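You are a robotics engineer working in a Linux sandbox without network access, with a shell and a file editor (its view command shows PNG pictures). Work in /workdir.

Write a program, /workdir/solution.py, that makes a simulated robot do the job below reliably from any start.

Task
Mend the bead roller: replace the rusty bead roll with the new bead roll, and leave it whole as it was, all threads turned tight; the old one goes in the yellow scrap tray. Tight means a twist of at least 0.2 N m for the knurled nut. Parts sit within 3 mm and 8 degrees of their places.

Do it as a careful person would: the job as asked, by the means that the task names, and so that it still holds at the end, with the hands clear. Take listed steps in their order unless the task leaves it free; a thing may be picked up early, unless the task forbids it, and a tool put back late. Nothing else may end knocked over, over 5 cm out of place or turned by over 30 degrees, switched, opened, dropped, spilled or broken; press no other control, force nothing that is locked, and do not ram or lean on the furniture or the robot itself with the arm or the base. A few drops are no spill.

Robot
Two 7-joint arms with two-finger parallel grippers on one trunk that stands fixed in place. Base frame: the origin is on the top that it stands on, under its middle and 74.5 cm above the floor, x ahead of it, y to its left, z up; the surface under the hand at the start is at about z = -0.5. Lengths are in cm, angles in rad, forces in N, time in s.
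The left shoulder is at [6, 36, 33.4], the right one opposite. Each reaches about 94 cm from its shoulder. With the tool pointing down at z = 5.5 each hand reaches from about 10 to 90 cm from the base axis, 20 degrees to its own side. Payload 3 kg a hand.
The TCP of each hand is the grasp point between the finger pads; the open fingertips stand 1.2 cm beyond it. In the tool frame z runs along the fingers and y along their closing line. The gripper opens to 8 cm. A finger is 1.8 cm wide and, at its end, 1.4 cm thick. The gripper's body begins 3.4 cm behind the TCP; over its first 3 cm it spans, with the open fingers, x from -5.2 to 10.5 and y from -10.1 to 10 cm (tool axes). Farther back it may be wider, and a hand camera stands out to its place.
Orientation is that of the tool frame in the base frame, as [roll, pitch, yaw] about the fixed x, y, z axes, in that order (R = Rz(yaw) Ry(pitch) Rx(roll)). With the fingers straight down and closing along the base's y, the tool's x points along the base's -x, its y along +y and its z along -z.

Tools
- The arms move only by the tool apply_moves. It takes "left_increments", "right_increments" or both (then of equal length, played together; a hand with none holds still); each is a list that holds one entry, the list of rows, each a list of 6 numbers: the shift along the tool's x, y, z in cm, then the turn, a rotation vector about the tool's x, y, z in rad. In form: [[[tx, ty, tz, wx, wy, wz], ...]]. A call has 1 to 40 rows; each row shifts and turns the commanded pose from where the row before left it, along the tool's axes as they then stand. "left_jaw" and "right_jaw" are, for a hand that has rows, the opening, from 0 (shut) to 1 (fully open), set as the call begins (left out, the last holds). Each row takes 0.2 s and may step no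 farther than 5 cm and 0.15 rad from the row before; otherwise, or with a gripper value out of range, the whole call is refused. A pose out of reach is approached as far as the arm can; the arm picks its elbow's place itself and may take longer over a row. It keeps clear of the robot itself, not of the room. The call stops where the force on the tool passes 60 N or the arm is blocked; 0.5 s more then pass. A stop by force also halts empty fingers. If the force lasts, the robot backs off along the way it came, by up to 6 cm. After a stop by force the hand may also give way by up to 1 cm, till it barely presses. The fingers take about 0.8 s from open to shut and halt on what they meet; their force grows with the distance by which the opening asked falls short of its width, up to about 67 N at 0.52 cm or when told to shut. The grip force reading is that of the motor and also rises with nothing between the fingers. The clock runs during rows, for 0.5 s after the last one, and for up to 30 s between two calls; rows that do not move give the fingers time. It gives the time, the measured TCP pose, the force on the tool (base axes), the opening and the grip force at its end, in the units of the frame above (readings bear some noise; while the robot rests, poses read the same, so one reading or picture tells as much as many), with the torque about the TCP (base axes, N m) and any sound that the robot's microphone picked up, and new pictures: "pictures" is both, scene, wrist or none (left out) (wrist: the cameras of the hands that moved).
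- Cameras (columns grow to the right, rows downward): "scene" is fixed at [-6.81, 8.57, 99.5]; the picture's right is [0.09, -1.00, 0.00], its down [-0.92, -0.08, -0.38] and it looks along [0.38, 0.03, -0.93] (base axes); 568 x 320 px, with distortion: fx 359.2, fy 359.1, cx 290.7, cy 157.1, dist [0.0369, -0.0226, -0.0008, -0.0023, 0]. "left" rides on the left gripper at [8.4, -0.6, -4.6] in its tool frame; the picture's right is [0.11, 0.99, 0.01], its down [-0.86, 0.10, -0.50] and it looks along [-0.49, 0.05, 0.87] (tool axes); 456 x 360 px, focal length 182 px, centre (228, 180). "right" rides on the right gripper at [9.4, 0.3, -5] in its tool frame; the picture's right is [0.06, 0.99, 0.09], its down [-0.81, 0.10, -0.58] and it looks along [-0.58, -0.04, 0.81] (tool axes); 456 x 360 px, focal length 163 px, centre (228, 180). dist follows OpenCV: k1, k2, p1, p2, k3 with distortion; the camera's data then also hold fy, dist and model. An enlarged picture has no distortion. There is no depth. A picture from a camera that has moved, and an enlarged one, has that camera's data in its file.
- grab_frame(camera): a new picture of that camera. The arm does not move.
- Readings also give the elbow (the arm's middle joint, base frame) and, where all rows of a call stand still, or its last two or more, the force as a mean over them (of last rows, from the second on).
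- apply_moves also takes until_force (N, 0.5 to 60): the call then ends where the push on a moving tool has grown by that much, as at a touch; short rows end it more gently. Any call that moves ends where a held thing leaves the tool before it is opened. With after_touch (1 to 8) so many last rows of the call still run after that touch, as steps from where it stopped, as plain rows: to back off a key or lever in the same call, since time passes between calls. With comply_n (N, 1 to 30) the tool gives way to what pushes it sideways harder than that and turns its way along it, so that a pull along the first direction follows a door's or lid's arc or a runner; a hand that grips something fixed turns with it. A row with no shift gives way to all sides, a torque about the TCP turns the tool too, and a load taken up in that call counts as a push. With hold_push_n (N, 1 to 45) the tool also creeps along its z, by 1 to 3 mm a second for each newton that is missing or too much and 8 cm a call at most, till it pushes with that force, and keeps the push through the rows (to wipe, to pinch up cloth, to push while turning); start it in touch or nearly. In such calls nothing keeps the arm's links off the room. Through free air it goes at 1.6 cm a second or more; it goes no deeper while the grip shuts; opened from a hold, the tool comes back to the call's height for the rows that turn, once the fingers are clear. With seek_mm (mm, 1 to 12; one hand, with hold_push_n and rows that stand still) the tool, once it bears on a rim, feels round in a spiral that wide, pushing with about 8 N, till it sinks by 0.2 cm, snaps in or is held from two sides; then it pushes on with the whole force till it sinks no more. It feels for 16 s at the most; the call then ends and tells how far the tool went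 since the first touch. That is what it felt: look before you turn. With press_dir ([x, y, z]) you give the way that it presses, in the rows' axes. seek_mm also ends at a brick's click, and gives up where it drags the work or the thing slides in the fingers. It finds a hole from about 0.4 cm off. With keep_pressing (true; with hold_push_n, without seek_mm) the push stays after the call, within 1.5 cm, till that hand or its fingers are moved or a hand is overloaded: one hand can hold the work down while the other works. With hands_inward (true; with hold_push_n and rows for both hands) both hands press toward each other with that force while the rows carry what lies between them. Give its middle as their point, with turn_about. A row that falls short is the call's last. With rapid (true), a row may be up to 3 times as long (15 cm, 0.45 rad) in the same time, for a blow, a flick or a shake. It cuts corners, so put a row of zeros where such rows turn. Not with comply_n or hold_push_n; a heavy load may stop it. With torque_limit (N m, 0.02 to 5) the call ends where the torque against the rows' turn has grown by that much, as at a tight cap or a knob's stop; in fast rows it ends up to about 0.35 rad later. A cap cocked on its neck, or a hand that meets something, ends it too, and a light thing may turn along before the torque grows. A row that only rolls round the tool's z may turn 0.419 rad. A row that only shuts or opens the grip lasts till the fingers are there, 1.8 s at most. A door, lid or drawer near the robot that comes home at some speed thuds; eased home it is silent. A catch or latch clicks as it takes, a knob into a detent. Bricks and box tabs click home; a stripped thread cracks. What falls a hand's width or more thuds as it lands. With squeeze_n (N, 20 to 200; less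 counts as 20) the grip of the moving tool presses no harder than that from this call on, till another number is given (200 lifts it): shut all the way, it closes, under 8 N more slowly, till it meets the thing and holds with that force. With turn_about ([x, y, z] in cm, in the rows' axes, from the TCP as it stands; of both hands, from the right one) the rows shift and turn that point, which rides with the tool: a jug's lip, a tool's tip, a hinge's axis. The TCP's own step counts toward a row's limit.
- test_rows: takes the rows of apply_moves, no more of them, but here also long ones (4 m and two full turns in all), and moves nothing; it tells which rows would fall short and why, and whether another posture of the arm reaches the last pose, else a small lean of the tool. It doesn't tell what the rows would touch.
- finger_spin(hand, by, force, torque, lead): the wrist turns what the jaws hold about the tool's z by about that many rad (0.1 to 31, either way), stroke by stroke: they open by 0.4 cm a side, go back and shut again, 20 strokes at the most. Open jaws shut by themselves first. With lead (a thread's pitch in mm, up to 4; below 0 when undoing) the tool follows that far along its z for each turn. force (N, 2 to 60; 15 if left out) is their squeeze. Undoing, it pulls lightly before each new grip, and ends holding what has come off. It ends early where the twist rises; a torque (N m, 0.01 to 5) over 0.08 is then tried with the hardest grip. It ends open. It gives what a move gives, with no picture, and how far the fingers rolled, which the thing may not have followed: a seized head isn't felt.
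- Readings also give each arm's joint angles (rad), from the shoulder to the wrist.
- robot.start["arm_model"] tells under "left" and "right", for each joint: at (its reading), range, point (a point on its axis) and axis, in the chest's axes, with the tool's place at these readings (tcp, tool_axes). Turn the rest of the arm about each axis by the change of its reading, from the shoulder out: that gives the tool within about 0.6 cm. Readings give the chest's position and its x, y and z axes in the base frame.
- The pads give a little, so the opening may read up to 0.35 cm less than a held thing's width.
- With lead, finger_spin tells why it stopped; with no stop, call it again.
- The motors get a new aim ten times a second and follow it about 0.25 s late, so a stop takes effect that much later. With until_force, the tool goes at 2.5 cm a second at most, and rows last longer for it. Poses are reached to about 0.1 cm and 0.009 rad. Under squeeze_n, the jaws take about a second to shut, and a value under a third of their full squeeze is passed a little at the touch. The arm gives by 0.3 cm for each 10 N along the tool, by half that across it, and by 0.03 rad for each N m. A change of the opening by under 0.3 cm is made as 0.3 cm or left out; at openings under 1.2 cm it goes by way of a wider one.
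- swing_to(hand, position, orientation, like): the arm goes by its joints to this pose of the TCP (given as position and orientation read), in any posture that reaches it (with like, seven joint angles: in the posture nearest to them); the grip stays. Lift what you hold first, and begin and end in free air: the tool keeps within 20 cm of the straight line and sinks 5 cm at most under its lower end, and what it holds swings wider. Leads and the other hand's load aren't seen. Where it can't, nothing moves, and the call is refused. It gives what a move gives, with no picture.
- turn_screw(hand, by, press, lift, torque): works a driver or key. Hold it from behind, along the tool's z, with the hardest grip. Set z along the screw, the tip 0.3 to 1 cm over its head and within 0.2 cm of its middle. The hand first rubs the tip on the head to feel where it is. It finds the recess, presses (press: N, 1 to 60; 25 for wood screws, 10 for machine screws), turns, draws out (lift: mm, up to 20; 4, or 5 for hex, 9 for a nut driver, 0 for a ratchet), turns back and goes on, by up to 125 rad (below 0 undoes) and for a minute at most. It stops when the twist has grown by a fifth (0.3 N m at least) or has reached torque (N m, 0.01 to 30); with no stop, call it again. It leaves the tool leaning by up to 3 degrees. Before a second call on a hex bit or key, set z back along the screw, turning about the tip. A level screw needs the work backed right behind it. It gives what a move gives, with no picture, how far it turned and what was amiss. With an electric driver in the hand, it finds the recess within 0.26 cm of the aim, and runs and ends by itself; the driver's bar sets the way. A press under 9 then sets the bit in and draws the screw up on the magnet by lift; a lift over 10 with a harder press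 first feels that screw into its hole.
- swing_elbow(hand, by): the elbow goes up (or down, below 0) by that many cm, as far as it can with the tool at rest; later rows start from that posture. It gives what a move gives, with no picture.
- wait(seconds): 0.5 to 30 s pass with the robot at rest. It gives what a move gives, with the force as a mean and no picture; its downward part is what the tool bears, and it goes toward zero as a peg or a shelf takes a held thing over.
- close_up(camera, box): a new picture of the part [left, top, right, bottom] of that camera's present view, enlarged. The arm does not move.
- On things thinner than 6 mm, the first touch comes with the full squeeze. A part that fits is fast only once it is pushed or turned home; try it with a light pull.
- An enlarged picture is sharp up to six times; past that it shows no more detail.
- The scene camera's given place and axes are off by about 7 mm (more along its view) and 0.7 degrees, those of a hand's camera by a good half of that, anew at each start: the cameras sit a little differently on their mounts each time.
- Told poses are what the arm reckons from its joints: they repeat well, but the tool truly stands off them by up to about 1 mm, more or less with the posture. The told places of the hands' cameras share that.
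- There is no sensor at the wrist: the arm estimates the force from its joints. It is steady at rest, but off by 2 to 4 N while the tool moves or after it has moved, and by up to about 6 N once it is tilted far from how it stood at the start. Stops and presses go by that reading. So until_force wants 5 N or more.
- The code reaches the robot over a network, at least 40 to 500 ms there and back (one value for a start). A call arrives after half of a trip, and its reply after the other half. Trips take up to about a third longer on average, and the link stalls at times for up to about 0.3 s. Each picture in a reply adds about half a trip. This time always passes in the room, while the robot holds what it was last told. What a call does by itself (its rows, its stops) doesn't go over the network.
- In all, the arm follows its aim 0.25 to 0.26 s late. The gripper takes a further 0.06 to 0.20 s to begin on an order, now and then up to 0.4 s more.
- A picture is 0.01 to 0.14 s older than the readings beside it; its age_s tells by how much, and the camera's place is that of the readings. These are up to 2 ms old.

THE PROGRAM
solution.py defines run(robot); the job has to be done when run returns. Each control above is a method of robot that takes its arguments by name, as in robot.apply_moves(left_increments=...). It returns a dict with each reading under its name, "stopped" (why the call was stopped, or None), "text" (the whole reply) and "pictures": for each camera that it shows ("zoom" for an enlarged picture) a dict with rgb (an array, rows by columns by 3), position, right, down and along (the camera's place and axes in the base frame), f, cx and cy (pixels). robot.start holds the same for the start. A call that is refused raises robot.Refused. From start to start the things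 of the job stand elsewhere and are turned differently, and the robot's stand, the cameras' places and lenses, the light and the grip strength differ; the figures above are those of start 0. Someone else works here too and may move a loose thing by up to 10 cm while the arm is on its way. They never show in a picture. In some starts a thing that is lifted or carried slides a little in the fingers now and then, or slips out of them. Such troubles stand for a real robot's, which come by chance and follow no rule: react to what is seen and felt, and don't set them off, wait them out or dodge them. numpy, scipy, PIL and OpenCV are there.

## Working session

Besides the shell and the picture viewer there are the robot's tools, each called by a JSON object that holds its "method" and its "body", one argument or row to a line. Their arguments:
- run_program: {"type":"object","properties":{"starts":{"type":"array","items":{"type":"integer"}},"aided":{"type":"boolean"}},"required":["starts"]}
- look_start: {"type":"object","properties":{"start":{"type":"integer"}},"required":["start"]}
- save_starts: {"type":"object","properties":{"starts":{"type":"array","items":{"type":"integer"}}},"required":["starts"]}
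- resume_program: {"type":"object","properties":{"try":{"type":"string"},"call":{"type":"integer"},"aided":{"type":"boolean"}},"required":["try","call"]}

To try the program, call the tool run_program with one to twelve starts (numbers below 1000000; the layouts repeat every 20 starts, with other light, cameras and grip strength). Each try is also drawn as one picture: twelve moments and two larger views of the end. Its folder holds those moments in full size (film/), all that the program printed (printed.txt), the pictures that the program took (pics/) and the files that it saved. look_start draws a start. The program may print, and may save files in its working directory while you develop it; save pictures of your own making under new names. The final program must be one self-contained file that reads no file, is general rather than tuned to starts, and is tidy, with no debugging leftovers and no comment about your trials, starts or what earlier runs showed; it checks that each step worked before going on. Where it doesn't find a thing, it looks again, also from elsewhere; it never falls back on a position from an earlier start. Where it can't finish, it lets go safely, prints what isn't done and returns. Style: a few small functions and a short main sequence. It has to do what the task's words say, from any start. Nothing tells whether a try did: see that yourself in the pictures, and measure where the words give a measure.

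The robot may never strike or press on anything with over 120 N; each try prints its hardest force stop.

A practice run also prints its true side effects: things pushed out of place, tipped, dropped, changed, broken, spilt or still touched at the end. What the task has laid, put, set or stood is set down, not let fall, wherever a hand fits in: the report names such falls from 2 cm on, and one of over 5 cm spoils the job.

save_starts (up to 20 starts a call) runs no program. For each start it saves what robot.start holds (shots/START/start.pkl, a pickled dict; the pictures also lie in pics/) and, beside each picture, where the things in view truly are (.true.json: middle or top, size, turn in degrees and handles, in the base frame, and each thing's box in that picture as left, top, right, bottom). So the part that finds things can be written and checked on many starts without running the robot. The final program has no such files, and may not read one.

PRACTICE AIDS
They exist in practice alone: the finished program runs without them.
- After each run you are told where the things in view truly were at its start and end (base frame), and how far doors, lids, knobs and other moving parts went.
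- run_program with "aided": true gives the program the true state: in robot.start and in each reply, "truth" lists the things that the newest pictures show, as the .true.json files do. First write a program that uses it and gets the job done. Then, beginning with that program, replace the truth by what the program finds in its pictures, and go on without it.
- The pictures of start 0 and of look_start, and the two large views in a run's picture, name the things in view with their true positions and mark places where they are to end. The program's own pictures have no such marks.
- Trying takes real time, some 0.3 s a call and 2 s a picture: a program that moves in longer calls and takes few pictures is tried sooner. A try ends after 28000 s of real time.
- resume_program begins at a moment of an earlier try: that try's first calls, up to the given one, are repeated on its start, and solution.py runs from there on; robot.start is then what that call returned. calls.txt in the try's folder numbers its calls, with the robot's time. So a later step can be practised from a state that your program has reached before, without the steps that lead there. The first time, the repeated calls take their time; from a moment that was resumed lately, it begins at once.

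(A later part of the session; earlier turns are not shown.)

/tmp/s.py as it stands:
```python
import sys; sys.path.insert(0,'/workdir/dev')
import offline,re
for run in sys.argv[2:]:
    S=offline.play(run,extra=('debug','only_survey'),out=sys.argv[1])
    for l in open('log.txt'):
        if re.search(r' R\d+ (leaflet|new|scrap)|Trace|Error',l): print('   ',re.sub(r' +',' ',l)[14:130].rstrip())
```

```bash
cd /workdir && cat dev/src/3_*.py dev/src/4_*.py
```

```text
# ---------------------------------------------------------------- arms

STILL = [0.0] * 6
# Places from which a hand overlooks the table. At the first it is out of the other arm's way.
LOOKOUTS = {"right": [(42, -48, 38), (36, 2, 33), (42, -32, 33)], "left": [(38, 56, 35), (38, 28, 33)]}


class Arm:
    def __init__(self, robot, name):
        self.robot, self.name, self.load = robot, name, None
        self.side = 1 if name == "left" else -1
        self.shoulder = np.add(robot.start["arm_model"][name]["point"][0], robot.start["chest position"])
        self.lookouts = [pointing(at, np.pi, 0.3) for at in LOOKOUTS[name]]
        self.note(robot.start)
        self.told_mounts, self.finger_views, self.beyond_reach = [], [], []
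        self.lens = View(robot.start["pictures"][name], self)
        self.mount = self.told_mounts[0]

    def note(self, reply):
        turn = Rotation.from_euler("xyz", reply[f"{self.name}_orientation"])
        self.pose = pose(reply[f"{self.name}_position"], turn.as_matrix())
        self.opening, self.joints = reply[f"{self.name}_gripper_width"], reply[f"{self.name}_joint angles"]
        self.stopped = reply.get("stopped") or ""

    def wrist(self, hand):
        """Where the wrist is, from the shoulder, at this pose of the hand."""
        return place(drawn_back(hand, 21)) - self.shoulder

    def bearing(self, hand):
        return np.arctan2(self.wrist(hand)[..., 1], self.wrist(hand)[..., 0])

    def twist(self, hand):
        """How far the last joint stands from the middle of its range at this pose of the hand."""
        return wrap(heading(hand) - self.bearing(hand) - np.pi + self.side * np.pi / 4)

    def strain(self, hand):
        """Zero where the arm has room to spare at this pose of the hand, and about one at the end of its range."""
        wrist, other = self.wrist(hand), self.shoulder * (1, -1, 1)
        excess = [(33 - norm(wrist[..., :2])) / 3, (norm(wrist) - 72) / 6, (-self.side * wrist[..., 1] - 66) / 4,
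                  (abs(self.twist(hand)) + lean(hand) - 2.1) / 0.6]
        excess += [(26 - norm((place(drawn_back(hand, by)) - other)[..., :2])) / 3 for by in (5, 21)]
        excess += [2 - norm(wrist - self.wrist(missed)) / 2 for missed in self.beyond_reach]
        return np.max(excess, axis=0).clip(0)

    def upright_at(self, spots, twist=0.0):
        """Hand poses at the spots, with the fingers straight down and the last joint at that twist."""
        return np.array([pointing(at, twist - self.twist(pointing(at, 0))) for at in spots])

    def path(self, start, goal, stride=4.0, bow=0.0):
        """Hand poses from start to goal, turning the way that the wrist has room for. bow bends the line aside."""
        a, b = place(start), place(goal)
        swing = self.twist(goal) - self.twist(start) + self.bearing(goal) - self.bearing(start)
        tip = turn_of(inv(level(a, swing) @ start) @ goal)
        aside = bow * unit(np.cross(b - a, (0, 0, 1)))
        n = int(np.ceil(max(np.hypot(norm(b - a), np.pi * bow) / stride, (abs(swing) + norm(tip)) / 0.145) - 1e-3))
        return [pose(a + t * (b - a) + np.sin(np.pi * t) * aside,
                     (level(a, t * swing) @ start @ pose(turn=t * tip))[:3, :3]) for t in np.arange(1, n + 1) / n]

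    def play(self, rows, opening=None, **options):
        """Runs the rows, and tells whether they ran to their end."""
        if opening is not None:
            options[f"{self.name}_jaw"] = float(min(opening / 8, 1))
        for n in range(0, max(len(rows), 1), 40):
            self.note(self.robot.apply_moves(**{f"{self.name}_increments": [rows[n:n + 40] or [STILL]]}, **options))
            if self.stopped:
                break
        if self.load and (self.opening < 0.4 or "left the tool" in self.stopped):
            part = self.unload()
            part.put(None)
            raise Trouble(f"the {part.name} slipped out of the fingers")
        return not self.stopped

    def unload(self, carrier=None):
        part, self.load = self.load, None
        part.put(part.pose, carrier)
        return part

    def follow(self, poses, **options):
        steps = [inv(a) @ b for a, b in zip([self.pose] + poses, poses)]
        return self.play([np.append(place(step), turn_of(step)).round(5).tolist() for step in steps], **options)

    def move(self, goal, stride=4.0, **options):
        return self.follow(self.path(self.pose, goal, stride), **options)

    def rise_to(self, height):
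        if self.pose[2, 3] < height - 0.5:
            self.move(raised(self.pose, height - self.pose[2, 3]))

    def unwind(self):
        """If the shoulder has wound itself up, swings it back to its plain posture, high over the table."""
        if abs(self.joints[2]) > 1.5:
            here = self.pose
            self.rise_to(34)
            plain = [float(self.bearing(self.pose)), 0, 0, self.joints[3], 0, 1, self.joints[6]]
            with contextlib.suppress(self.robot.Refused):
                self.note(self.robot.swing_to(
                    hand=self.name, position=place(self.pose).tolist(), like=plain,
                    orientation=Rotation.from_matrix(self.pose[:3, :3]).as_euler("xyz").tolist()))
            self.move(here)

    def look(self, points=None):
        """A picture, enlarged to these points if any are given."""
        if points is None:
            view = View(self.robot.grab_frame(camera=self.name)["pictures"][self.name], self)
        else:
            size = self.lens.size
            pixels = self.lens.pixels(apply(inv(self.pose @ self.mount), points)).clip(0, size)
            low, high = pixels.min(axis=0), pixels.max(axis=0)
            half = size / 2 * np.clip(max((high - low + 30) / size), 0.25, 1)
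            middle = np.clip((low + high) / 2, half, size - half)
            part = [int(v) for v in (*(middle - half), *(middle + half))]
            view = View(self.robot.close_up(camera=self.name, box=part)["pictures"]["zoom"], self)
        self.pose = view.hand
        return view


# ---------------------------------------------------------------- what is where

# How far a thing is likely to be off: shift (3), turn (3), size, and length against width.
UNSIZED = (0.6, 0.6, 0.3, 0, 0, 0.08, 0.05, 0.03)
SHIFTED = (0.6, 0.6, 0.05, 0, 0, 0.08, 0, 0)
TUMBLED = (0.6, 0.6, 0.4, 0.12, 0.12, 0.12, 0, 0)
STANDING = (0.2, 0.2, 0.03, 0, 0, 0.03, 0, 0)
LOOSE = (0.3, 0.3, 0.06, 0.005, 0.03, 0.05, 0, 0)
SEATED = (0.03, 0.03, 0.15, 0.005, 0.005, 0.03, 0, 0)
HELD = (0.15, 0.015, 0.15, 0.005, 0.05, 0.005, 0, 0)
WIDE, NEAR = (1, 0.8, 0.6, 0.45, 0.3, 0.2, 0.12, 0.08), (0.4, 0.3, 0.2, 0.12, 0.08)
BORNE_OUT = 0.75


def stretching(change):
    return 1 + change[6] + change[7] * np.array([1, -1, 0])


def spread(spots, yaws, T):
    """The pose T, turned by each of the yaws and shifted to each of the spots."""
    poses = np.tile([level((0, 0, 0), yaw) @ T for yaw in yaws], (len(spots), 1, 1))
    poses[:, :3, 3] += np.repeat(spots, len(yaws), axis=0)
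    return poses


class Scene:
    """What is known about the arms and the things on the table."""

    def __init__(self, robot):
        self.arms = [Arm(robot, "right"), Arm(robot, "left")]
        self.at_work = self.arms[0]
        self.frame = Thing("bead roller", "teal", FRAME + [BAR[0] + (0, 0, 9.4)])
        self.tray = Thing("scrap tray", "brass", TRAY)
        self.rest = Thing("roll rest", "wood", REST)
        self.stands = [self.frame, self.tray, self.rest]
        self.things = self.stands + [Leaflet("leaflet", "grey", LEAFLET), Thing("trunk", "grey", TRUNK)]
        self.things[-1].put(pose())
        self.height, self.sized = 0.0, False
        self.bare = np.zeros(len(TABLE), bool)

    def known(self, but=()):
        return [thing for thing in self.things if not thing.lost and thing not in but]

    def in_the_way(self, view, but=()):
        others = [(thing.solids, self.seen_pose(view, thing)) for thing in self.known(but)]
        return others + [*itertools.chain(*view.own_hand(view.arm.mount))]

    @staticmethod
    def seen_pose(view, thing):
        return inv(view.arm.mount) @ thing.local if thing.carrier is view.arm else view.from_base @ thing.pose

    def floor(self, points):
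        """The points, set down on the table or on a plate that stands there."""
        points = points * (1, 1, 0) + (0, 0, self.height)
        for thing in set(self.stands) & set(self.known()):
            plate = thing.solids[0]
            over = plate.distance(apply(inv(thing.pose), points) * (1, 1, 0)) < 0.01
            points[over, 2] = apply(thing.pose, plate.points)[:, 2].max()
        return points

    def clearance(self, points, but=()):
        return min(points[:, 2].min() - self.height, *(thing.gaps(points).min() for thing in self.known(but)))

    def seat(self, part):
        return self.frame.pose @ part.seat

    def over_seat(self, part):
        """How high the part stands over its seat, if it is in line with it."""
        off = inv(self.seat(part)) @ part.pose
        turned = min(norm(turn_of(off @ turn @ flip)) for turn in part.turns for flip in jaws(0))
        return off[2, 3] if norm(off[:2, 3]) < 0.3 and turned < (0.3 if part.small else 0.1) else np.inf

    def note_mat(self, view):
        """Marks where the view shows the bare mat."""
        points = TABLE + (0, 0, self.height)
        bare, in_view = view.shows(["mat"], points)
        seen = apply(view.from_base, points)
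        in_view &= (bare | ~hidden(seen, self.in_the_way(view), 0.7)) & (norm(seen) < 2 * view.told[2, 3])
        self.bare[in_view] = bare[in_view]
        taken = cv2.medianBlur(np.uint8(self.bare).reshape(len(AHEAD), -1), 5).ravel() == 0
        self.room = cKDTree(TABLE[taken]).query(TABLE)[0]
        self.table = Solid((TABLE[self.room > 2.5, None] + box(2.5, 2.5, 99)).reshape(-1, 3))

    def spots_for(self, thing):
        """Where the thing may have come to lie: anywhere on the table, and a part also up on the frame."""
        spots = self.floor(TABLE[(TABLE % (1 + (thing.span > 14)) == 0).all(axis=1)])
        if not isinstance(thing, Part):
            return spots
        on_frame = spots[self.frame.gaps(spots) < 0.1]
        return np.vstack([spots] + [on_frame + (0, 0, z) for z in range(1, 11)])

    def guesses(self, views, thing):
        """The few poses that best explain those patches of the thing's colour that no known thing explains."""
        alike = [other for other in self.known([thing]) if other.colour == thing.colour]
        labels = {view: view.without(view.labels, [(other.solids, self.seen_pose(view, other)) for other in alike])
                  for view in views}
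        spots, reach = self.spots_for(thing), thing.span / 6
        spots = spots[np.any([view.shows([thing.colour], spots + shift, labels[view])[0] for view in views
                              for shift in box((-reach, 0, reach), (-reach, 0, reach), [1])], axis=0)]
        yaws = np.arange(0, 2 * np.pi, 1.2 if thing.small else min(np.pi / 10, 5 / thing.span))
        poses = np.vstack([spread(spots, yaws, lie) for lie in thing.lies[:1 if thing.small else 4]])
        poses = poses[self.table.distance(apply(poses, [thing.middle])[:, 0]) < -thing.span / 10]
        merit = np.concatenate([colour_scores(labels, thing, batch) for batch in np.array_split(poses, 8)])
        merit *= 1 - 0.2 * tilt(poses)
        for _ in range(4):
            if merit.max(initial=0) > 0.2:
                best = poses[merit.argmax()]
                merit[norm(place(poses) - place(best)) < 2.5] = 0
                yield best

    def snap(self, views, thing):
        """Slides and turns the thing to where its edges lie on the most contrast."""
        steps = np.linspace(-1, 1, 7 if thing.small else 13) * (0.8 + thing.span / 12)
        middle, yaws = apply(thing.pose, thing.middle * (0, 0, 1)), np.linspace(-0.3, 0.3, 5 if thing.small else 15)
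        moves = spread(middle + box(steps, steps, [0]), yaws, pose(-middle))
        merit = sum(edge_scores(view.zoom, [(thing.solids, view.from_base @ thing.pose), *self.in_the_way(view, [thing])],
                                moves, (steps[1] - steps[0]) * 0.7) for view in views)
        thing.put(moves[merit.argmax()] @ thing.pose)

    def measure(self, views, thing, leeway, reaches=NEAR):
        """Fits the thing to the views, if their edges and colours bear it out. Gives how well they do, or zero."""
        centre = level(apply(thing.pose, thing.middle * (0, 0, thing.small)), heading(thing.pose))
        pivot = thing.local if isinstance(thing.carrier, Arm) else inv(centre) @ thing.pose
        zooms = [view.zoom for view in views]
        around = {view: self.in_the_way(view, [thing]) for view in views + zooms}
        axes = {view: self.seen_pose(view, thing) @ inv(pivot) for view in around}

        def seen(change, view):
            return axes[view] @ pose(change[:3], change[3:6]) @ pivot @ np.diag([*stretching(change), 1])

        change = match(zooms, lambda change, view: ([(thing.solids, seen(change, view))], around[view]), leeway, reaches)
        edges = [edge_votes(view, [(thing.solids, seen(change, view)), *around[view]], 0) for view in zooms]
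        colours = [colour_votes(view, thing.colour, apply(seen(change, view), thing.marks()[0]), around[view])
                   for view in views]
        merit = share(edges, 0) + 0.45 * share(colours, 1)
        if merit < BORNE_OUT:
            return 0
        thing.local = thing.local @ inv(pivot) @ pose(change[:3], change[3:6]) @ pivot
        if change[6]:
            thing.stretch(stretching(change))
        return merit

    def recognise(self, views, thing, guesses, leeway, least=BORNE_OUT):
        """Puts the thing where it best fits the views, starting from the guesses. Tells whether it fits anywhere."""
        if thing.small:
            spots = [place(guess) for guess in guesses]
            guesses = [T for lie in thing.lies for T in spread(spots, np.arange(10) * np.pi / 5, lie)]
        shape = [solid.points for solid in thing.solids]
        found = [(least, None, shape)]
        for guess in guesses:
            thing.put(guess)
            self.snap(views, thing)
            merit = self.measure(views, thing, leeway, WIDE)
            if isinstance(thing, Part):
                body = apply(thing.pose, np.vstack([thing.points, (thing.skin + thing.middle) / 2]))
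                merit += min(0, self.clearance(body, [thing]) + 0.15)
            found.append((merit, thing.pose, [solid.points for solid in thing.solids]))
            if leeway[6]:
                thing.reshape(shape)
        _, best, shape = max(found, key=lambda option: option[0])
        thing.put(best)
        thing.reshape(shape)
        return not thing.lost


def calibrate_on_fingers(arm):
    """Finds how the camera truly sits on the hand, from where it sees the fingers."""
    views = arm.finger_views = arm.finger_views[-2:]

    def improved(mount, leeway, reaches):
        change = match(views, lambda change, view: view.own_hand(mount @ pose(change[:3], change[3:])), leeway, reaches)
        return mount @ pose(change[:3], change[3:])

    def merit(mount):
        return share([edge_votes(view, sum(view.own_hand(mount), []), n) for view in views for n in (0, 1)], 0)

    steps = np.linspace(-1.2, 1.2, 7)
    tries = []
    for shift in sorted(box(steps, steps, 1.5 * steps), key=lambda shift: norm(shift * (1, 1, 0.7))):
        mount = improved(arm.mount @ pose(shift), [0.5] * 3 + [0] * 3, (0.3, 0.25, 0.2, 0.1))
        if merit(mount) > 0.3:
            tries.append(improved(mount, [0.5] * 3 + [0.004] * 3, (0.15, 0.1, 0.06, 0.04)))
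            if merit(tries[-1]) > 0.7:
                break
    if max(map(merit, tries), default=0) < 0.5:
        raise Trouble(f"the {arm.name} camera does not show its fingers clearly")
    arm.mount = max(tries, key=merit)


def calibrate_on_frame(frame, arm, views):
    """Measures the size and height of the roller together with the camera's seat, from views all round it."""
    def changed(change):
        return arm.mount @ pose(change[:3], change[3:6]), frame.pose @ level(change[6:9], change[9])

    def model(change, view):
        mount, T = changed(change)
        fingers, hand = view.own_hand(mount)
        if view in arm.finger_views:
            return fingers, hand
        sag = pose(change[11:].reshape(-1, 3)[views.index(view)])
        return [(frame.solids, inv(sag @ view.hand @ mount) @ T @ np.diag([1 + change[10]] * 3 + [1]))], fingers + hand

    leeway = [0.1] * 3 + [0.004] * 3 + [0.5, 0.5, 0.5, 0.03, 0.02] + [0.02] * 3 * len(views)
    change = match(arm.finger_views + views, model, leeway, NEAR + (0.05,))
    arm.mount, frame.local = changed(change)
    frame.stretch(1 + change[10])
```

```bash
cd /workdir && cat dev/src/5_*.py
```

```text
# ---------------------------------------------------------------- getting about and looking

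RISES = (0, 2.5, 5, 8, 12, 17, 23, 30)
SEARCH = ((30, 5), (38, -22), (38, 36), (18, 12), (58, -25), (58, 48))


def cheapest(prices, surcharge):
    """The least sum of price and surcharge, and its index. Only surcharges that may matter are worked out."""
    best = np.inf, 0
    for n in np.argsort(prices)[:400]:
        if prices[n] < best[0]:
            best = min(best, (prices[n] + surcharge(n), n))
    return best


def hand_points(opening, load=None):
    """Points on the hand and on what it holds, in tool axes."""
    held = [apply(load.local, load.skin)] if load else []
    return np.vstack([HAND_SKIN] + [apply(jaw, FINGER_SKIN) for jaw in jaws(opening)] + held)


def crowding(scene, points, margin, but=None):
    """Zero where the points keep the margin from the table and from all things but one, and one where they touch."""
    return max(0, 1 - scene.clearance(points.reshape(-1, 3), [but]) / margin) ** 2


def travel(scene, arm, goal, **options):
    """Takes the hand to the goal by the lowest way that is clear, with the other arm out of the way."""
    def way(rise, descent, bow):
        up = raised(arm.pose, rise)
        return np.array([up, *arm.path(up, raised(goal, descent), bow=bow)])

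    def risk(hands):
        return 30 * arm.strain(hands).max() ** 2 + 200 * crowding(scene, apply(hands, points), 3, arm.load)

    if scene.at_work is not arm:
        travel(scene, scene.at_work, scene.at_work.lookouts[0])
        scene.at_work = arm
    points = hand_points(max(arm.opening, options.get("opening", 0)), arm.load)[::2]
    shapes = box(RISES, RISES, (0, 6, -6, 12, -12))
    up, *across = hands = way(*shapes[cheapest(abs(shapes).sum(axis=1), lambda n: risk(way(*shapes[n])))[1]])
    if not arm.follow(arm.path(arm.pose, up) + across + arm.path(hands[-1], goal), **options):
        raise Trouble(f"the {arm.name} arm was stopped on its way")
    if norm(arm.wrist(arm.pose) - arm.wrist(goal)) > 1.5:
        arm.beyond_reach += [goal, arm.pose]
        arm.move(pose(6 * unit(place(arm.lookouts[0] - arm.pose))) @ arm.pose, stride=1, until_force=9)
        raise Trouble(f"the {arm.name} arm does not reach that far")


def look_round(scene, over, points=None):
    """Views from all round, with the hand as near to that place as it can be, and zooms on the points."""
    arm, views, shifts = scene.arms[int(over[1] > 28)], [], np.arange(-12, 13, 4)
    spots = over + box(shifts, shifts, RISES)
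    for twist, back in ((0, 8), (-2, 0), (0, 0), (2, 0)):
        hands = arm.upright_at(spots, twist) @ pose((-back, 0, 0))
        prices = norm(spots - over) + 20 * arm.strain(hands) ** 2
        _, best = cheapest(prices, lambda n: 200 * crowding(scene, apply(hands[n], hand_points(5)), 4))
        travel(scene, arm, hands[best], opening=5)
        views.append(arm.look())
        if points is not None:
            views[-1].zoom = arm.look(points)
    return views


def inspect(scene, thing, guess):
    """Looks closely at where the thing is guessed to be, and tells whether it is there."""
    middle, reach = apply(guess, thing.middle), thing.span / 2 + 1.5
    top = apply(guess, thing.corners)[:, 2].max()
    views = look_round(scene, np.append(middle[:2], top + (8 if thing.small else 14)), middle + box(reach, reach, 2.5))
    guesses = [T for T in scene.guesses(views, thing) if norm(place(T) - place(guess)) < reach + 2]
    leeway = TUMBLED if isinstance(thing, Part) else SHIFTED if scene.sized else UNSIZED
    return scene.recognise(views, thing, guesses[:1 if thing.small else 4] or [guess], leeway, 0.9)


def find(scene, thing):
    """Looks for the thing from above where the hand is, then from elsewhere."""
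    before, here = None if thing.lost else thing.pose, place(scene.at_work.pose)
    scene.at_work.rise_to(24)
    thing.put(None)
    for x, y in (here[:2], *SEARCH):
        for guess in list(scene.guesses(look_round(scene, np.array([x, y, 28])), thing)):
            if inspect(scene, thing, guess):
                if before is not None and np.cos(heading(thing.pose) - heading(before)) < 0:
                    thing.put(thing.pose @ level((0, 0, 0), np.pi))
                if isinstance(thing, Part) and -0.3 < scene.over_seat(thing) < thing.depth + 0.3:
                    thing.put(thing.pose, scene.frame)
                return
    raise Trouble(f"the {thing.name} is nowhere to be seen")


def confirm(scene, thing, view):
    """Measures the thing from where the hand is, and tells whether it is about where it was."""
    arm = view.arm
    leeway = {arm: HELD, scene.frame: SEATED}.get(thing.carrier, LOOSE) if isinstance(thing, Part) else STANDING
    if thing.small:
        view.zoom = arm.look(apply(thing.pose, thing.corners))
    return scene.measure([view], thing, leeway) or scene.measure([view], thing, np.multiply(leeway, 3), WIDE)


def check(scene, *things):
    """Measures the things. One that has gone is found anew, and the step has to begin again."""
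    view = scene.at_work.look()
    for thing in things:
        if not confirm(scene, thing, view):
            if thing is not view.arm.load:
                find(scene, thing)
            raise Trouble(f"the {thing.name} was not where it had been")


def overlook(scene):
    """Takes both hands over the table, calibrates their cameras and finds the large things. Gives the views."""
    right, left = scene.arms
    views = []
    for arm in scene.arms:
        arm.rise_to(35)
    for arm, lookout, opening in ((right, 2, 8), (left, 1, 8), (left, 0, 3), (right, 1, 3)):
        scene.at_work = arm
        arm.move(arm.lookouts[lookout], opening=opening)
        views.append(arm.look())
        arm.finger_views.append(arm.look(apply(arm.pose, box(1, opening / 2 + 1.6, (-2, TIP)))))
    for arm in scene.arms:
        calibrate_on_fingers(arm)
    for view in views:
        scene.note_mat(view)
    for thing in scene.things[:4]:
        guesses = list(scene.guesses(views, thing))
        if guesses and not scene.recognise(views, thing, guesses, UNSIZED):
            thing.put(guesses[0])
    return views


def size_up(scene):
    """Looks at the roller from all round. Finds the height of the table, and gives the size of the roller."""
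    frame = scene.frame
    views = look_round(scene, apply(frame.pose, (0, 0, 18)), apply(frame.pose, frame.corners))
    frame.reshape([piece * frame.span / 20 for piece in FRAME + [BAR[0] + (0, 0, 9.4)]])
    if not scene.measure(views, frame, UNSIZED[:7] + (0,), WIDE):
        frame.put(None)
        raise Trouble("the bead roller was not where it had been")
    calibrate_on_frame(frame, scene.at_work, [view.zoom for view in views])
    frame.reshape([piece * frame.span / 20 for piece in FRAME])
    scene.height, scene.sized = frame.pose[2, 3], True
    for thing in set(scene.stands) & set(scene.known()):
        thing.put(raised(thing.pose, scene.height - thing.pose[2, 3]))
    return frame.span / 20
```

```bash
cd /workdir && cat dev/src/6_*.py; cat dev/torque.py; cat dev/build.py
```

```text
# ---------------------------------------------------------------- taking and putting

SLACK = 1.2
YAWS = np.arange(24) * np.pi / 12
PITCHES = np.linspace(-0.45, 0.8, 11)
TOO_HARD = 30


def best_hand(scene, arm, hands, part, prices=0, swings=(pose(),)):
    """The cost and the index of the easiest of these poses for a hand round the part, with room for the swings."""
    points, swung = hand_points(part.width + SLACK, arm.load), hands[:, None] @ swings
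    prices = prices + 10 * arm.strain(swung).max(axis=1) ** 2 + 0.1 * abs(arm.twist(hands)) + 1e4 * (lean(hands) > 0.9)
    return cheapest(prices, lambda n: TOO_HARD * crowding(scene, apply(swung[n], points), 0.15, part)
                    + 15 * crowding(scene, apply(swung[n], HAND_SKIN), 1, part))


def choose_grip(scene, part, goal=None, twist=None):
    """The cost, the arm and the grip that best suit the part where it is and, if there is one, at the goal."""
    best = np.inf, None, None
    for arm, grip in itertools.product(scene.arms, part.grips):
        here = part.pose @ part.turns @ grip
        prices = 10 * lean(here) ** 2 + abs(grip[0, 3]) + 1 + arm.side
        if twist is not None:
            prices += 8 * abs(arm.twist(here) - twist)
        if min(prices + 10 * arm.strain(here) ** 2) < best[0]:
            cost, n = best_hand(scene, arm, here, part, prices)
            if goal is not None and cost < best[0]:
                there = raised(goal, 0.3) @ part.turns @ grip
                cost += best_hand(scene, arm, there, part, 10 * lean(there) ** 2)[0]
            best = min(best, (cost, arm, part.turns[n] @ grip), key=lambda option: option[0])
    return best


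def reach_for(scene, part, cost, arm, grip):
    """Brings the open hand round the part, looking at it on the way."""
    if cost > 2 * TOO_HARD:
        part.put(None)
        raise Trouble(f"no hand can get at the {part.name}")
    near = [thing for thing in scene.stands if not thing.lost and thing.gaps([place(part.pose)]) < 2]
    travel(scene, arm, drawn_back(part.pose @ grip, 7), opening=part.width + SLACK)
    arm.unwind()
    for way in ((6, 5, 4, 3), (2.4, 1.8, 1.3, 0.9, 0.55, 0.3, 0.12, 0)):
        check(scene, *near, part)
        hands = [drawn_back(part.pose @ grip, by) for by in way]
        arm.follow(arm.path(arm.pose, hands[0]) + hands[1:], until_force=9)
        if norm(place(arm.pose) - place(hands[-1])) > 0.5:
            arm.move(drawn_back(arm.pose, 5))
            arm.beyond_reach.append(hands[-1])
            raise Trouble(f"the hand met something on its way to the {part.name}")


def let_go(arm, part):
    arm.follow([arm.pose, drawn_back(arm.pose, 2), drawn_back(arm.pose, 4)], opening=part.width + SLACK)


def shut_on(arm, part, rows=(), squeeze=None, **options):
    """Shuts the jaws on the part and runs the rows. Tells whether they ran to their end."""
    done = arm.play([STILL, *rows], opening=0, squeeze_n=squeeze or part.squeeze, **options)
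    if arm.opening < 0.4:
        let_go(arm, part)
        raise Trouble(f"the fingers missed the {part.name}")
    return done


def lift(arm, part, grip):
    """Draws up the part that the jaws have shut on, and so lined up between them."""
    miss = place(inv(arm.pose) @ part.pose @ grip)
    arm.load, part.carrier, part.local = part, arm, pose(miss * (1, 0, 1)) @ inv(grip)
    if not arm.move(raised(arm.pose, part.depth + 0.5), stride=0.5, until_force=15):
        let_go(arm, arm.unload())
        part.put(None)
        raise Trouble(f"the {part.name} does not come free")


def pick_up(scene, part, cost, arm, grip):
    reach_for(scene, part, cost, arm, grip)
    shut_on(arm, part)
    lift(arm, part, grip)
    return arm


def take(scene, part, goal):
    """Gives the arm that holds the part fit for the goal. A part that lies badly for that is first laid elsewhere."""
    if isinstance(part.carrier, Arm):
        return part.carrier
    if not (part.carrier or part.small) and choose_grip(scene, part, goal)[0] > TOO_HARD / 3:
        put_on_mat(scene, pick_up(scene, part, *choose_grip(scene, part)))
    return pick_up(scene, part, *choose_grip(scene, part, goal))


def lower(arm, hand, beyond=0.6):
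    """Lowers the hand to that pose, or so far beyond, till it feels a touch. Gives the height over it where it stops."""
    height = arm.pose[2, 3] - hand[2, 3] - 0.2
    heights = [*np.arange(height, 0.5, -0.3), *np.arange(min(height, 0.4), -0.7, -0.12)]
    arm.follow([raised(hand, h) for h in heights if h > -beyond] + [raised(hand, -beyond)], until_force=6)
    return arm.pose[2, 3] - hand[2, 3]


def set_down(scene, arm, spots, prices, stands=(), lies=None, swings=(pose(),)):
    """Sets the held part down on the best of the spots, and looks how it has come to lie."""
    part = arm.load
    lies = lies or [lie for lie in part.lies[0] @ part.turns if lie[0, 0] > 0.99 and lean(lie @ inv(part.local)) < 0.7]
    goals = np.vstack([spread(spots, YAWS, lie) for lie in lies or [part.resting(part.pose)]])
    hands = raised(goals, 0.8) @ inv(part.local)
    prices = np.resize(np.repeat(prices, len(YAWS)), len(hands)) + 10 * lean(hands) ** 2
    goal = goals[best_hand(scene, arm, hands, part, prices + abs(arm.twist(hands) - arm.twist(arm.pose)), swings)[1]]
    travel(scene, arm, raised(goal, 4.5) @ inv(part.local))
    if stands:
        check(scene, *stands)
    confirm(scene, part, arm.look())
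    hand = goal @ inv(part.local)
    arm.move(raised(hand, 2), until_force=9)
    lowest = apply(hand, hand_points(arm.opening))[:, 2].min() - apply(goal, part.points)[:, 2].min()
    lower(arm, hand, min(0.6, lowest - 0.1))
    let_go(arm, arm.unload())
    if confirm(scene, part, arm.look()) < 1.1:
        find(scene, part)


def put_on_mat(scene, arm, **how):
    """Lays the held part on the bare mat, close by, within easy reach and with room round it."""
    part = arm.load
    free = (TABLE % 3 == 0).all(axis=1) & (scene.room > part.span / 2 + 2)
    spots = TABLE[free] + (0, 0, scene.height)
    prices = (0.25 * norm(spots - place(arm.pose)) + 0.7 * (part.span / 2 + 7 - scene.room[free]).clip(0)
              + 20 * arm.strain(arm.upright_at(spots)))
    for thing in scene.known([part]):
        wish = part.span / 2 + (7 if np.ptp(thing.corners[:, 2]) > 5 else 5)
        prices += (wish - thing.gaps(spots)).clip(0) ** 2 / 3
    set_down(scene, arm, spots, prices, **how)


# ---------------------------------------------------------------- parts that have fallen

def leaning_grips(part):
    """Hand poses at each of the PITCHES that close across a level axis of the part, however it lies."""
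    axes = np.vstack([(part.pose @ turn)[:3, :3].T for turn in part.turns]) if part.small else [
        unit(np.cross(part.pose[:3, 0], (0, 0, 1)))]
    yaws = {round(np.arctan2(y, x) + side * np.pi / 2, 2) for x, y, z in axes if abs(z) < 0.6 for side in (-1, 1)}
    hands = []
    for along in (0,) if part.small else (0, -2, 2, -5, 5):
        section = apply(part.pose, part.points if part.small else part.points * (0, 1, 1) + (along, 0, 0))
        middle = apply(part.pose, part.middle + (along, 0, 0))
        for yaw, pitch, gap in itertools.product(yaws, PITCHES, (0.25, 0.75)[:1 + (np.ptp(section[:, 2]) > 1.7)]):
            height = section[:, 2].min() + gap + (TIP - PAD) * np.cos(pitch) + 0.85 * abs(np.sin(pitch))
            hands.append(drawn_back(pointing((*middle[:2], height), yaw, pitch), PAD))
    return np.array(hands)


def turn_over(scene, part):
    """Takes a fallen part as best it can, and sets it on the mat as nearly upright as the hand's leaning allows."""
    hands, ends = leaning_grips(part), np.array([pointing((0, 0, 0), 0, pitch) for pitch in PITCHES])
    held = inv(hands) @ part.pose
    tilts = tilt(ends @ held[:, None]) if part.small else abs((ends @ held[:, None])[..., 2, 0])
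    askew = np.arccos(abs(held[:, 1, :3]).max(axis=1).clip(0, 1)) * part.small
    prices = 8 * tilts.min(axis=1) + 8 * askew + 2 * lean(hands) + norm(apply(held, [part.middle])[:, 0])
    options = [(*best_hand(scene, arm, hands, part, prices - prices.min() + arm.side), arm) for arm in scene.arms]
    cost, n, arm = min(options, key=lambda option: option[0])
    pick_up(scene, part, cost, arm, inv(held[n]))
    end = ends[np.argmin(tilts[n] + 0.05 * abs(PITCHES))]
    swings = inv(end) @ ends[::5] if tilts[n].min() > 0.4 else [pose()]
    put_on_mat(scene, arm, lies=[part.resting(end @ part.local)], swings=swings)


def set_right(scene, part):
    """Sees to it that a loose part is found, and that it lies upright where a hand can take it."""
    for _ in range(8):
        if part.lost:
            find(scene, part)
        upright = tilt(part.pose @ part.turns).min() < 0.2
        if part.carrier or upright and choose_grip(scene, part)[0] < TOO_HARD:
            return
        turn_over(scene, part)
    raise Trouble(f"the {part.name} does not stay upright")


# ---------------------------------------------------------------- the steps of the job

STROKE = 3.77


def lay_aside(scene, part):
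    if part.carrier or scene.frame.gaps(apply(part.pose, part.skin)).min() < 1:
        put_on_mat(scene, take(scene, part, scene.seat(part)))


def scrap(scene, roll):
    tray = scene.tray
    arm = take(scene, roll, raised(tray.pose, 4))
    spots = scene.floor(apply(tray.pose, box((-2, 0, 2), (-1.5, 0, 1.5), [0])))
    set_down(scene, arm, spots, norm(spots - place(tray.pose)), [tray])
    if tray.bounds.distance(apply(inv(tray.pose) @ raised(roll.pose, -1), box(5, [0], [0]))).max() > 0:
        raise Trouble("the rusty roll does not lie in the tray")


def guide_in(scene, arm, part, stop=0.0, twist=None):
    """Lowers the held part to that height over its seat, by sight and then by touch. Tells whether it stops there."""
    hands = raised(scene.seat(part), stop) @ part.turns @ inv(part.local)
    off_twist = 0 if twist is None else 8 * abs(arm.twist(hands) - twist)
    turn = part.turns[best_hand(scene, arm, hands, part, 10 * lean(hands) ** 2 + off_twist)[1]]
    travel(scene, arm, raised(scene.seat(part) @ turn, part.depth + 3.5) @ inv(part.local))
    for height in (1.3, 0.5):
        check(scene, scene.frame, part)
        arm.move(raised(scene.seat(part) @ turn, part.depth + height) @ inv(part.local), stride=0.5, until_force=9)
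    check(scene, scene.frame)
    return abs(lower(arm, raised(scene.seat(part) @ turn, stop) @ inv(part.local))) < 0.4


def check_seated(scene, part):
    check(scene, scene.frame, part)
    if abs(scene.over_seat(part)) > 0.3:
        raise Trouble(f"the {part.name} is not in its seat")


def fit(scene, part):
    if part.carrier is scene.frame and abs(scene.over_seat(part)) < 0.2:
        return
    arm = take(scene, part, scene.seat(part))
    if not guide_in(scene, arm, part):
        arm.move(raised(arm.pose, part.depth + 1), stride=0.5)
        raise Trouble(f"the {part.name} has not gone home")
    let_go(arm, arm.unload(scene.frame))
    check_seated(scene, part)


def turning(angle, step=0.419, lead=PITCH):
    """Rows that roll the hand by that angle, tightening if it is positive, and follow the thread."""
    n = int(np.ceil(abs(angle) / step))
    return [[0, 0, lead * angle / n / (2 * np.pi), 0, 0, angle / n]] * n


def pressing(rows, depth):
    """The rows with the hand bearing down, which keeps the roller from turning along with the nut."""
    return [[0, 0, depth, 0, 0, 0], *rows, [0, 0, -depth, 0, 0, 0]]


def stroke(arm, nut, rows, **options):
    """Grips the nut and turns it. Tells whether it turned all the way."""
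    before = arm.twist(arm.pose)
    done = shut_on(arm, nut, rows, **options)
    height = nut.local[2, 3] + (arm.twist(arm.pose) - before) * PITCH / (2 * np.pi)
    nut.local = raised(nut.local, max(height, nut.seat[2, 3] - 0.05) - nut.local[2, 3])
    return done


def swing_back(arm, nut, twist):
    """Opens the jaws, and takes the hand back to that twist and to the height at which it grips the nut."""
    sunk = float((nut.pose @ nut.grips[0] - arm.pose)[2, 3])
    rows = [STILL, [0, 0, -sunk * (abs(sunk) > 0.12), 0, 0, 0]] + turning(float(arm.twist(arm.pose) - twist), lead=0)
    arm.play(rows, opening=nut.width + SLACK)


def holds_fast(arm):
    """Tries what the jaws hold with a light pull."""
    before = arm.pose[2, 3]
    arm.play([[0, 0, -0.3, 0, 0, 0]])
    if arm.pose[2, 3] - before > 0.15:
        return False
    arm.play([[0, 0, 0.3, 0, 0, 0]])
    return True


def unscrew(scene, nut):
    if nut.carrier is not scene.frame:
        return
    cost, arm, grip = choose_grip(scene, nut, twist=-STROKE / 2)
    reach_for(scene, nut, cost, arm, grip)
    stroke(arm, nut, pressing(turning(-STROKE / 6, 0.07), 0.6), squeeze=200)
    for n in range(18):
        swing_back(arm, nut, -STROKE / 2)
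        if n == 0:
            check(scene, scene.frame)
        stroke(arm, nut, turning(-STROKE))
        if n >= 5 and not holds_fast(arm):
            nut.put(arm.pose @ inv(grip))
            return lift(arm, nut, grip)
    let_go(arm, nut)
    raise Trouble("the knurled nut does not come off")


def start_thread(scene, nut):
    arm = take(scene, nut, scene.seat(nut))
    on_stud = guide_in(scene, arm, nut, nut.depth, STROKE / 2)
    if on_stud:
        arm.play(turning(STROKE), turn_about=place(nut.local).tolist())
    if not on_stud or not holds_fast(arm):
        arm.move(raised(arm.pose, 2))
        raise Trouble("the knurled nut has not caught its thread")
    let_go(arm, arm.unload(scene.frame))
    nut.local = raised(nut.seat, nut.depth - 0.15)


def screw_on(scene, nut):
    """Runs the nut down with a light grip, and then twists it slowly with a hard one till it resists."""
    if nut.carrier is not scene.frame:
        start_thread(scene, nut)
    cost, arm, grip = choose_grip(scene, nut, twist=STROKE / 2)
    reach_for(scene, nut, cost, arm, grip)
    for _ in range(18):
        ran_freely = stroke(arm, nut, pressing(turning(STROKE), 0.3), squeeze=20, torque_limit=0.3)
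        if scene.over_seat(nut) < (0 if ran_freely else 0.25):
            if not stroke(arm, nut, pressing(turning(0.3, 0.015), 0.6), squeeze=200, torque_limit=0.5):
                let_go(arm, nut)
                return check_seated(scene, nut)
        swing_back(arm, nut, STROKE / 2)
    let_go(arm, nut)
    raise Trouble("the knurled nut does not get tight")


def attempt(step, scene, *parts):
    """Does a step. If it goes wrong, the hand is emptied and the step begins anew from what is then seen."""
    for failures in range(8):
        try:
            if failures and scene.at_work.load:
                put_on_mat(scene, scene.at_work)
            for thing in (scene.frame, scene.tray):
                if thing.lost and step not in (overlook, withdraw):
                    find(scene, thing)
            for part in parts:
                set_right(scene, part)
            return step(scene, *parts)
        except Trouble as trouble:
            if failures == 7:
                raise
            print(f"Trying again: {trouble}.")


def survey(scene):
    """Finds everything on the table, and gives the parts."""
    views = attempt(overlook, scene)
    nuts, bar, keepers, old, new = make_parts(attempt(size_up, scene))
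    for part in (*nuts, bar, *keepers, old):
        part.put(scene.seat(part), scene.frame)
    scene.things += [*nuts, bar, *keepers, old, new]
    if not scene.recognise(views, new, list(scene.guesses(views, new)), LOOSE):
        find(scene, new)
    return nuts, bar, keepers, old, new


def withdraw(scene):
    """Sets down what a hand may still hold, and takes it clear of the work."""
    arm = scene.at_work
    if arm.load:
        put_on_mat(scene, arm)
    travel(scene, scene.at_work, scene.at_work.lookouts[0])


def mend(scene, steps):
    """Lists the steps, and strikes each off when it is done."""
    nuts, bar, keepers, old, new = survey(scene)
    steps += [(step, nut) for nut in nuts for step in (unscrew, lay_aside)]
    steps += [(lay_aside, part) for part in (bar, *keepers)] + [(scrap, old)]
    steps += [(fit, part) for part in (new, *keepers, bar)] + [(screw_on, nut) for nut in nuts]
    while steps:
        attempt(steps[0][0], scene, steps[0][1])
        del steps[0]


def run(robot):
    scene, steps = Scene(robot), []
    try:
        mend(scene, steps)
        print("The bead roller is mended.")
    except (Trouble, robot.Refused) as trouble:
        left = ", ".join(f"{step.__name__.replace('_', ' ')} ({part.name})" for step, part in steps)
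        print(f"Giving up: {trouble}. Not done: {left or 'the whole job'}.")
    try:
        attempt(withdraw, scene)
    except (Trouble, robot.Refused) as trouble:
        print(f"The hands are not clear: {trouble}.")
def mend(scene, steps):
    nuts = survey(scene)[0]
    for nut, press in zip(nuts, (0.3, 1.0)):
        arm = scene.arms[0]
        def rel():
            t = arm.robot.grab_frame(camera='scene')['truth'] + arm.robot.grab_frame(camera=arm.name)['truth']
            n = min((x for x in t if x['name'] == 'knurled nut'), key=lambda x: norm(x['centre'] - place(nut.pose)))
            f = [x for x in t if x['name'] == 'bead roller frame'][0]
            return '%d/%d%s' % ((n['yaw'] - f['yaw'] + 180) % 360 - 180, f['yaw'], '?' * int(norm(n['centre'] - place(nut.pose)) > 3))
        out = [rel()]
        try: screw_on(scene, nut)
        except Trouble as t: print(t)
        out.append(rel())
        reach_for(scene, nut, *choose_grip(scene, nut, twist=0))
        for _ in range(2):
            shut_on(arm, nut, pressing([STILL] * 2 + turning(0.2) + [STILL] * 2, press), squeeze=200)
            out.append(rel())
        let_go(arm, nut); out.append(rel()); print(press, *out)
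        confirm(scene, scene.frame, arm.look()) or find(scene, scene.frame)
def withdraw(scene): pass
import sys,glob
fs=sorted(glob.glob('/workdir/dev/src/*.py'))+['/workdir/dev/%s.py'%a for a in sys.argv[1:]]
s=''.join(open(f).read() for f in fs); compile(s,'solution.py','exec'); open('/workdir/solution.py','w').write(s); print(s.count('\n'),'lines')
```

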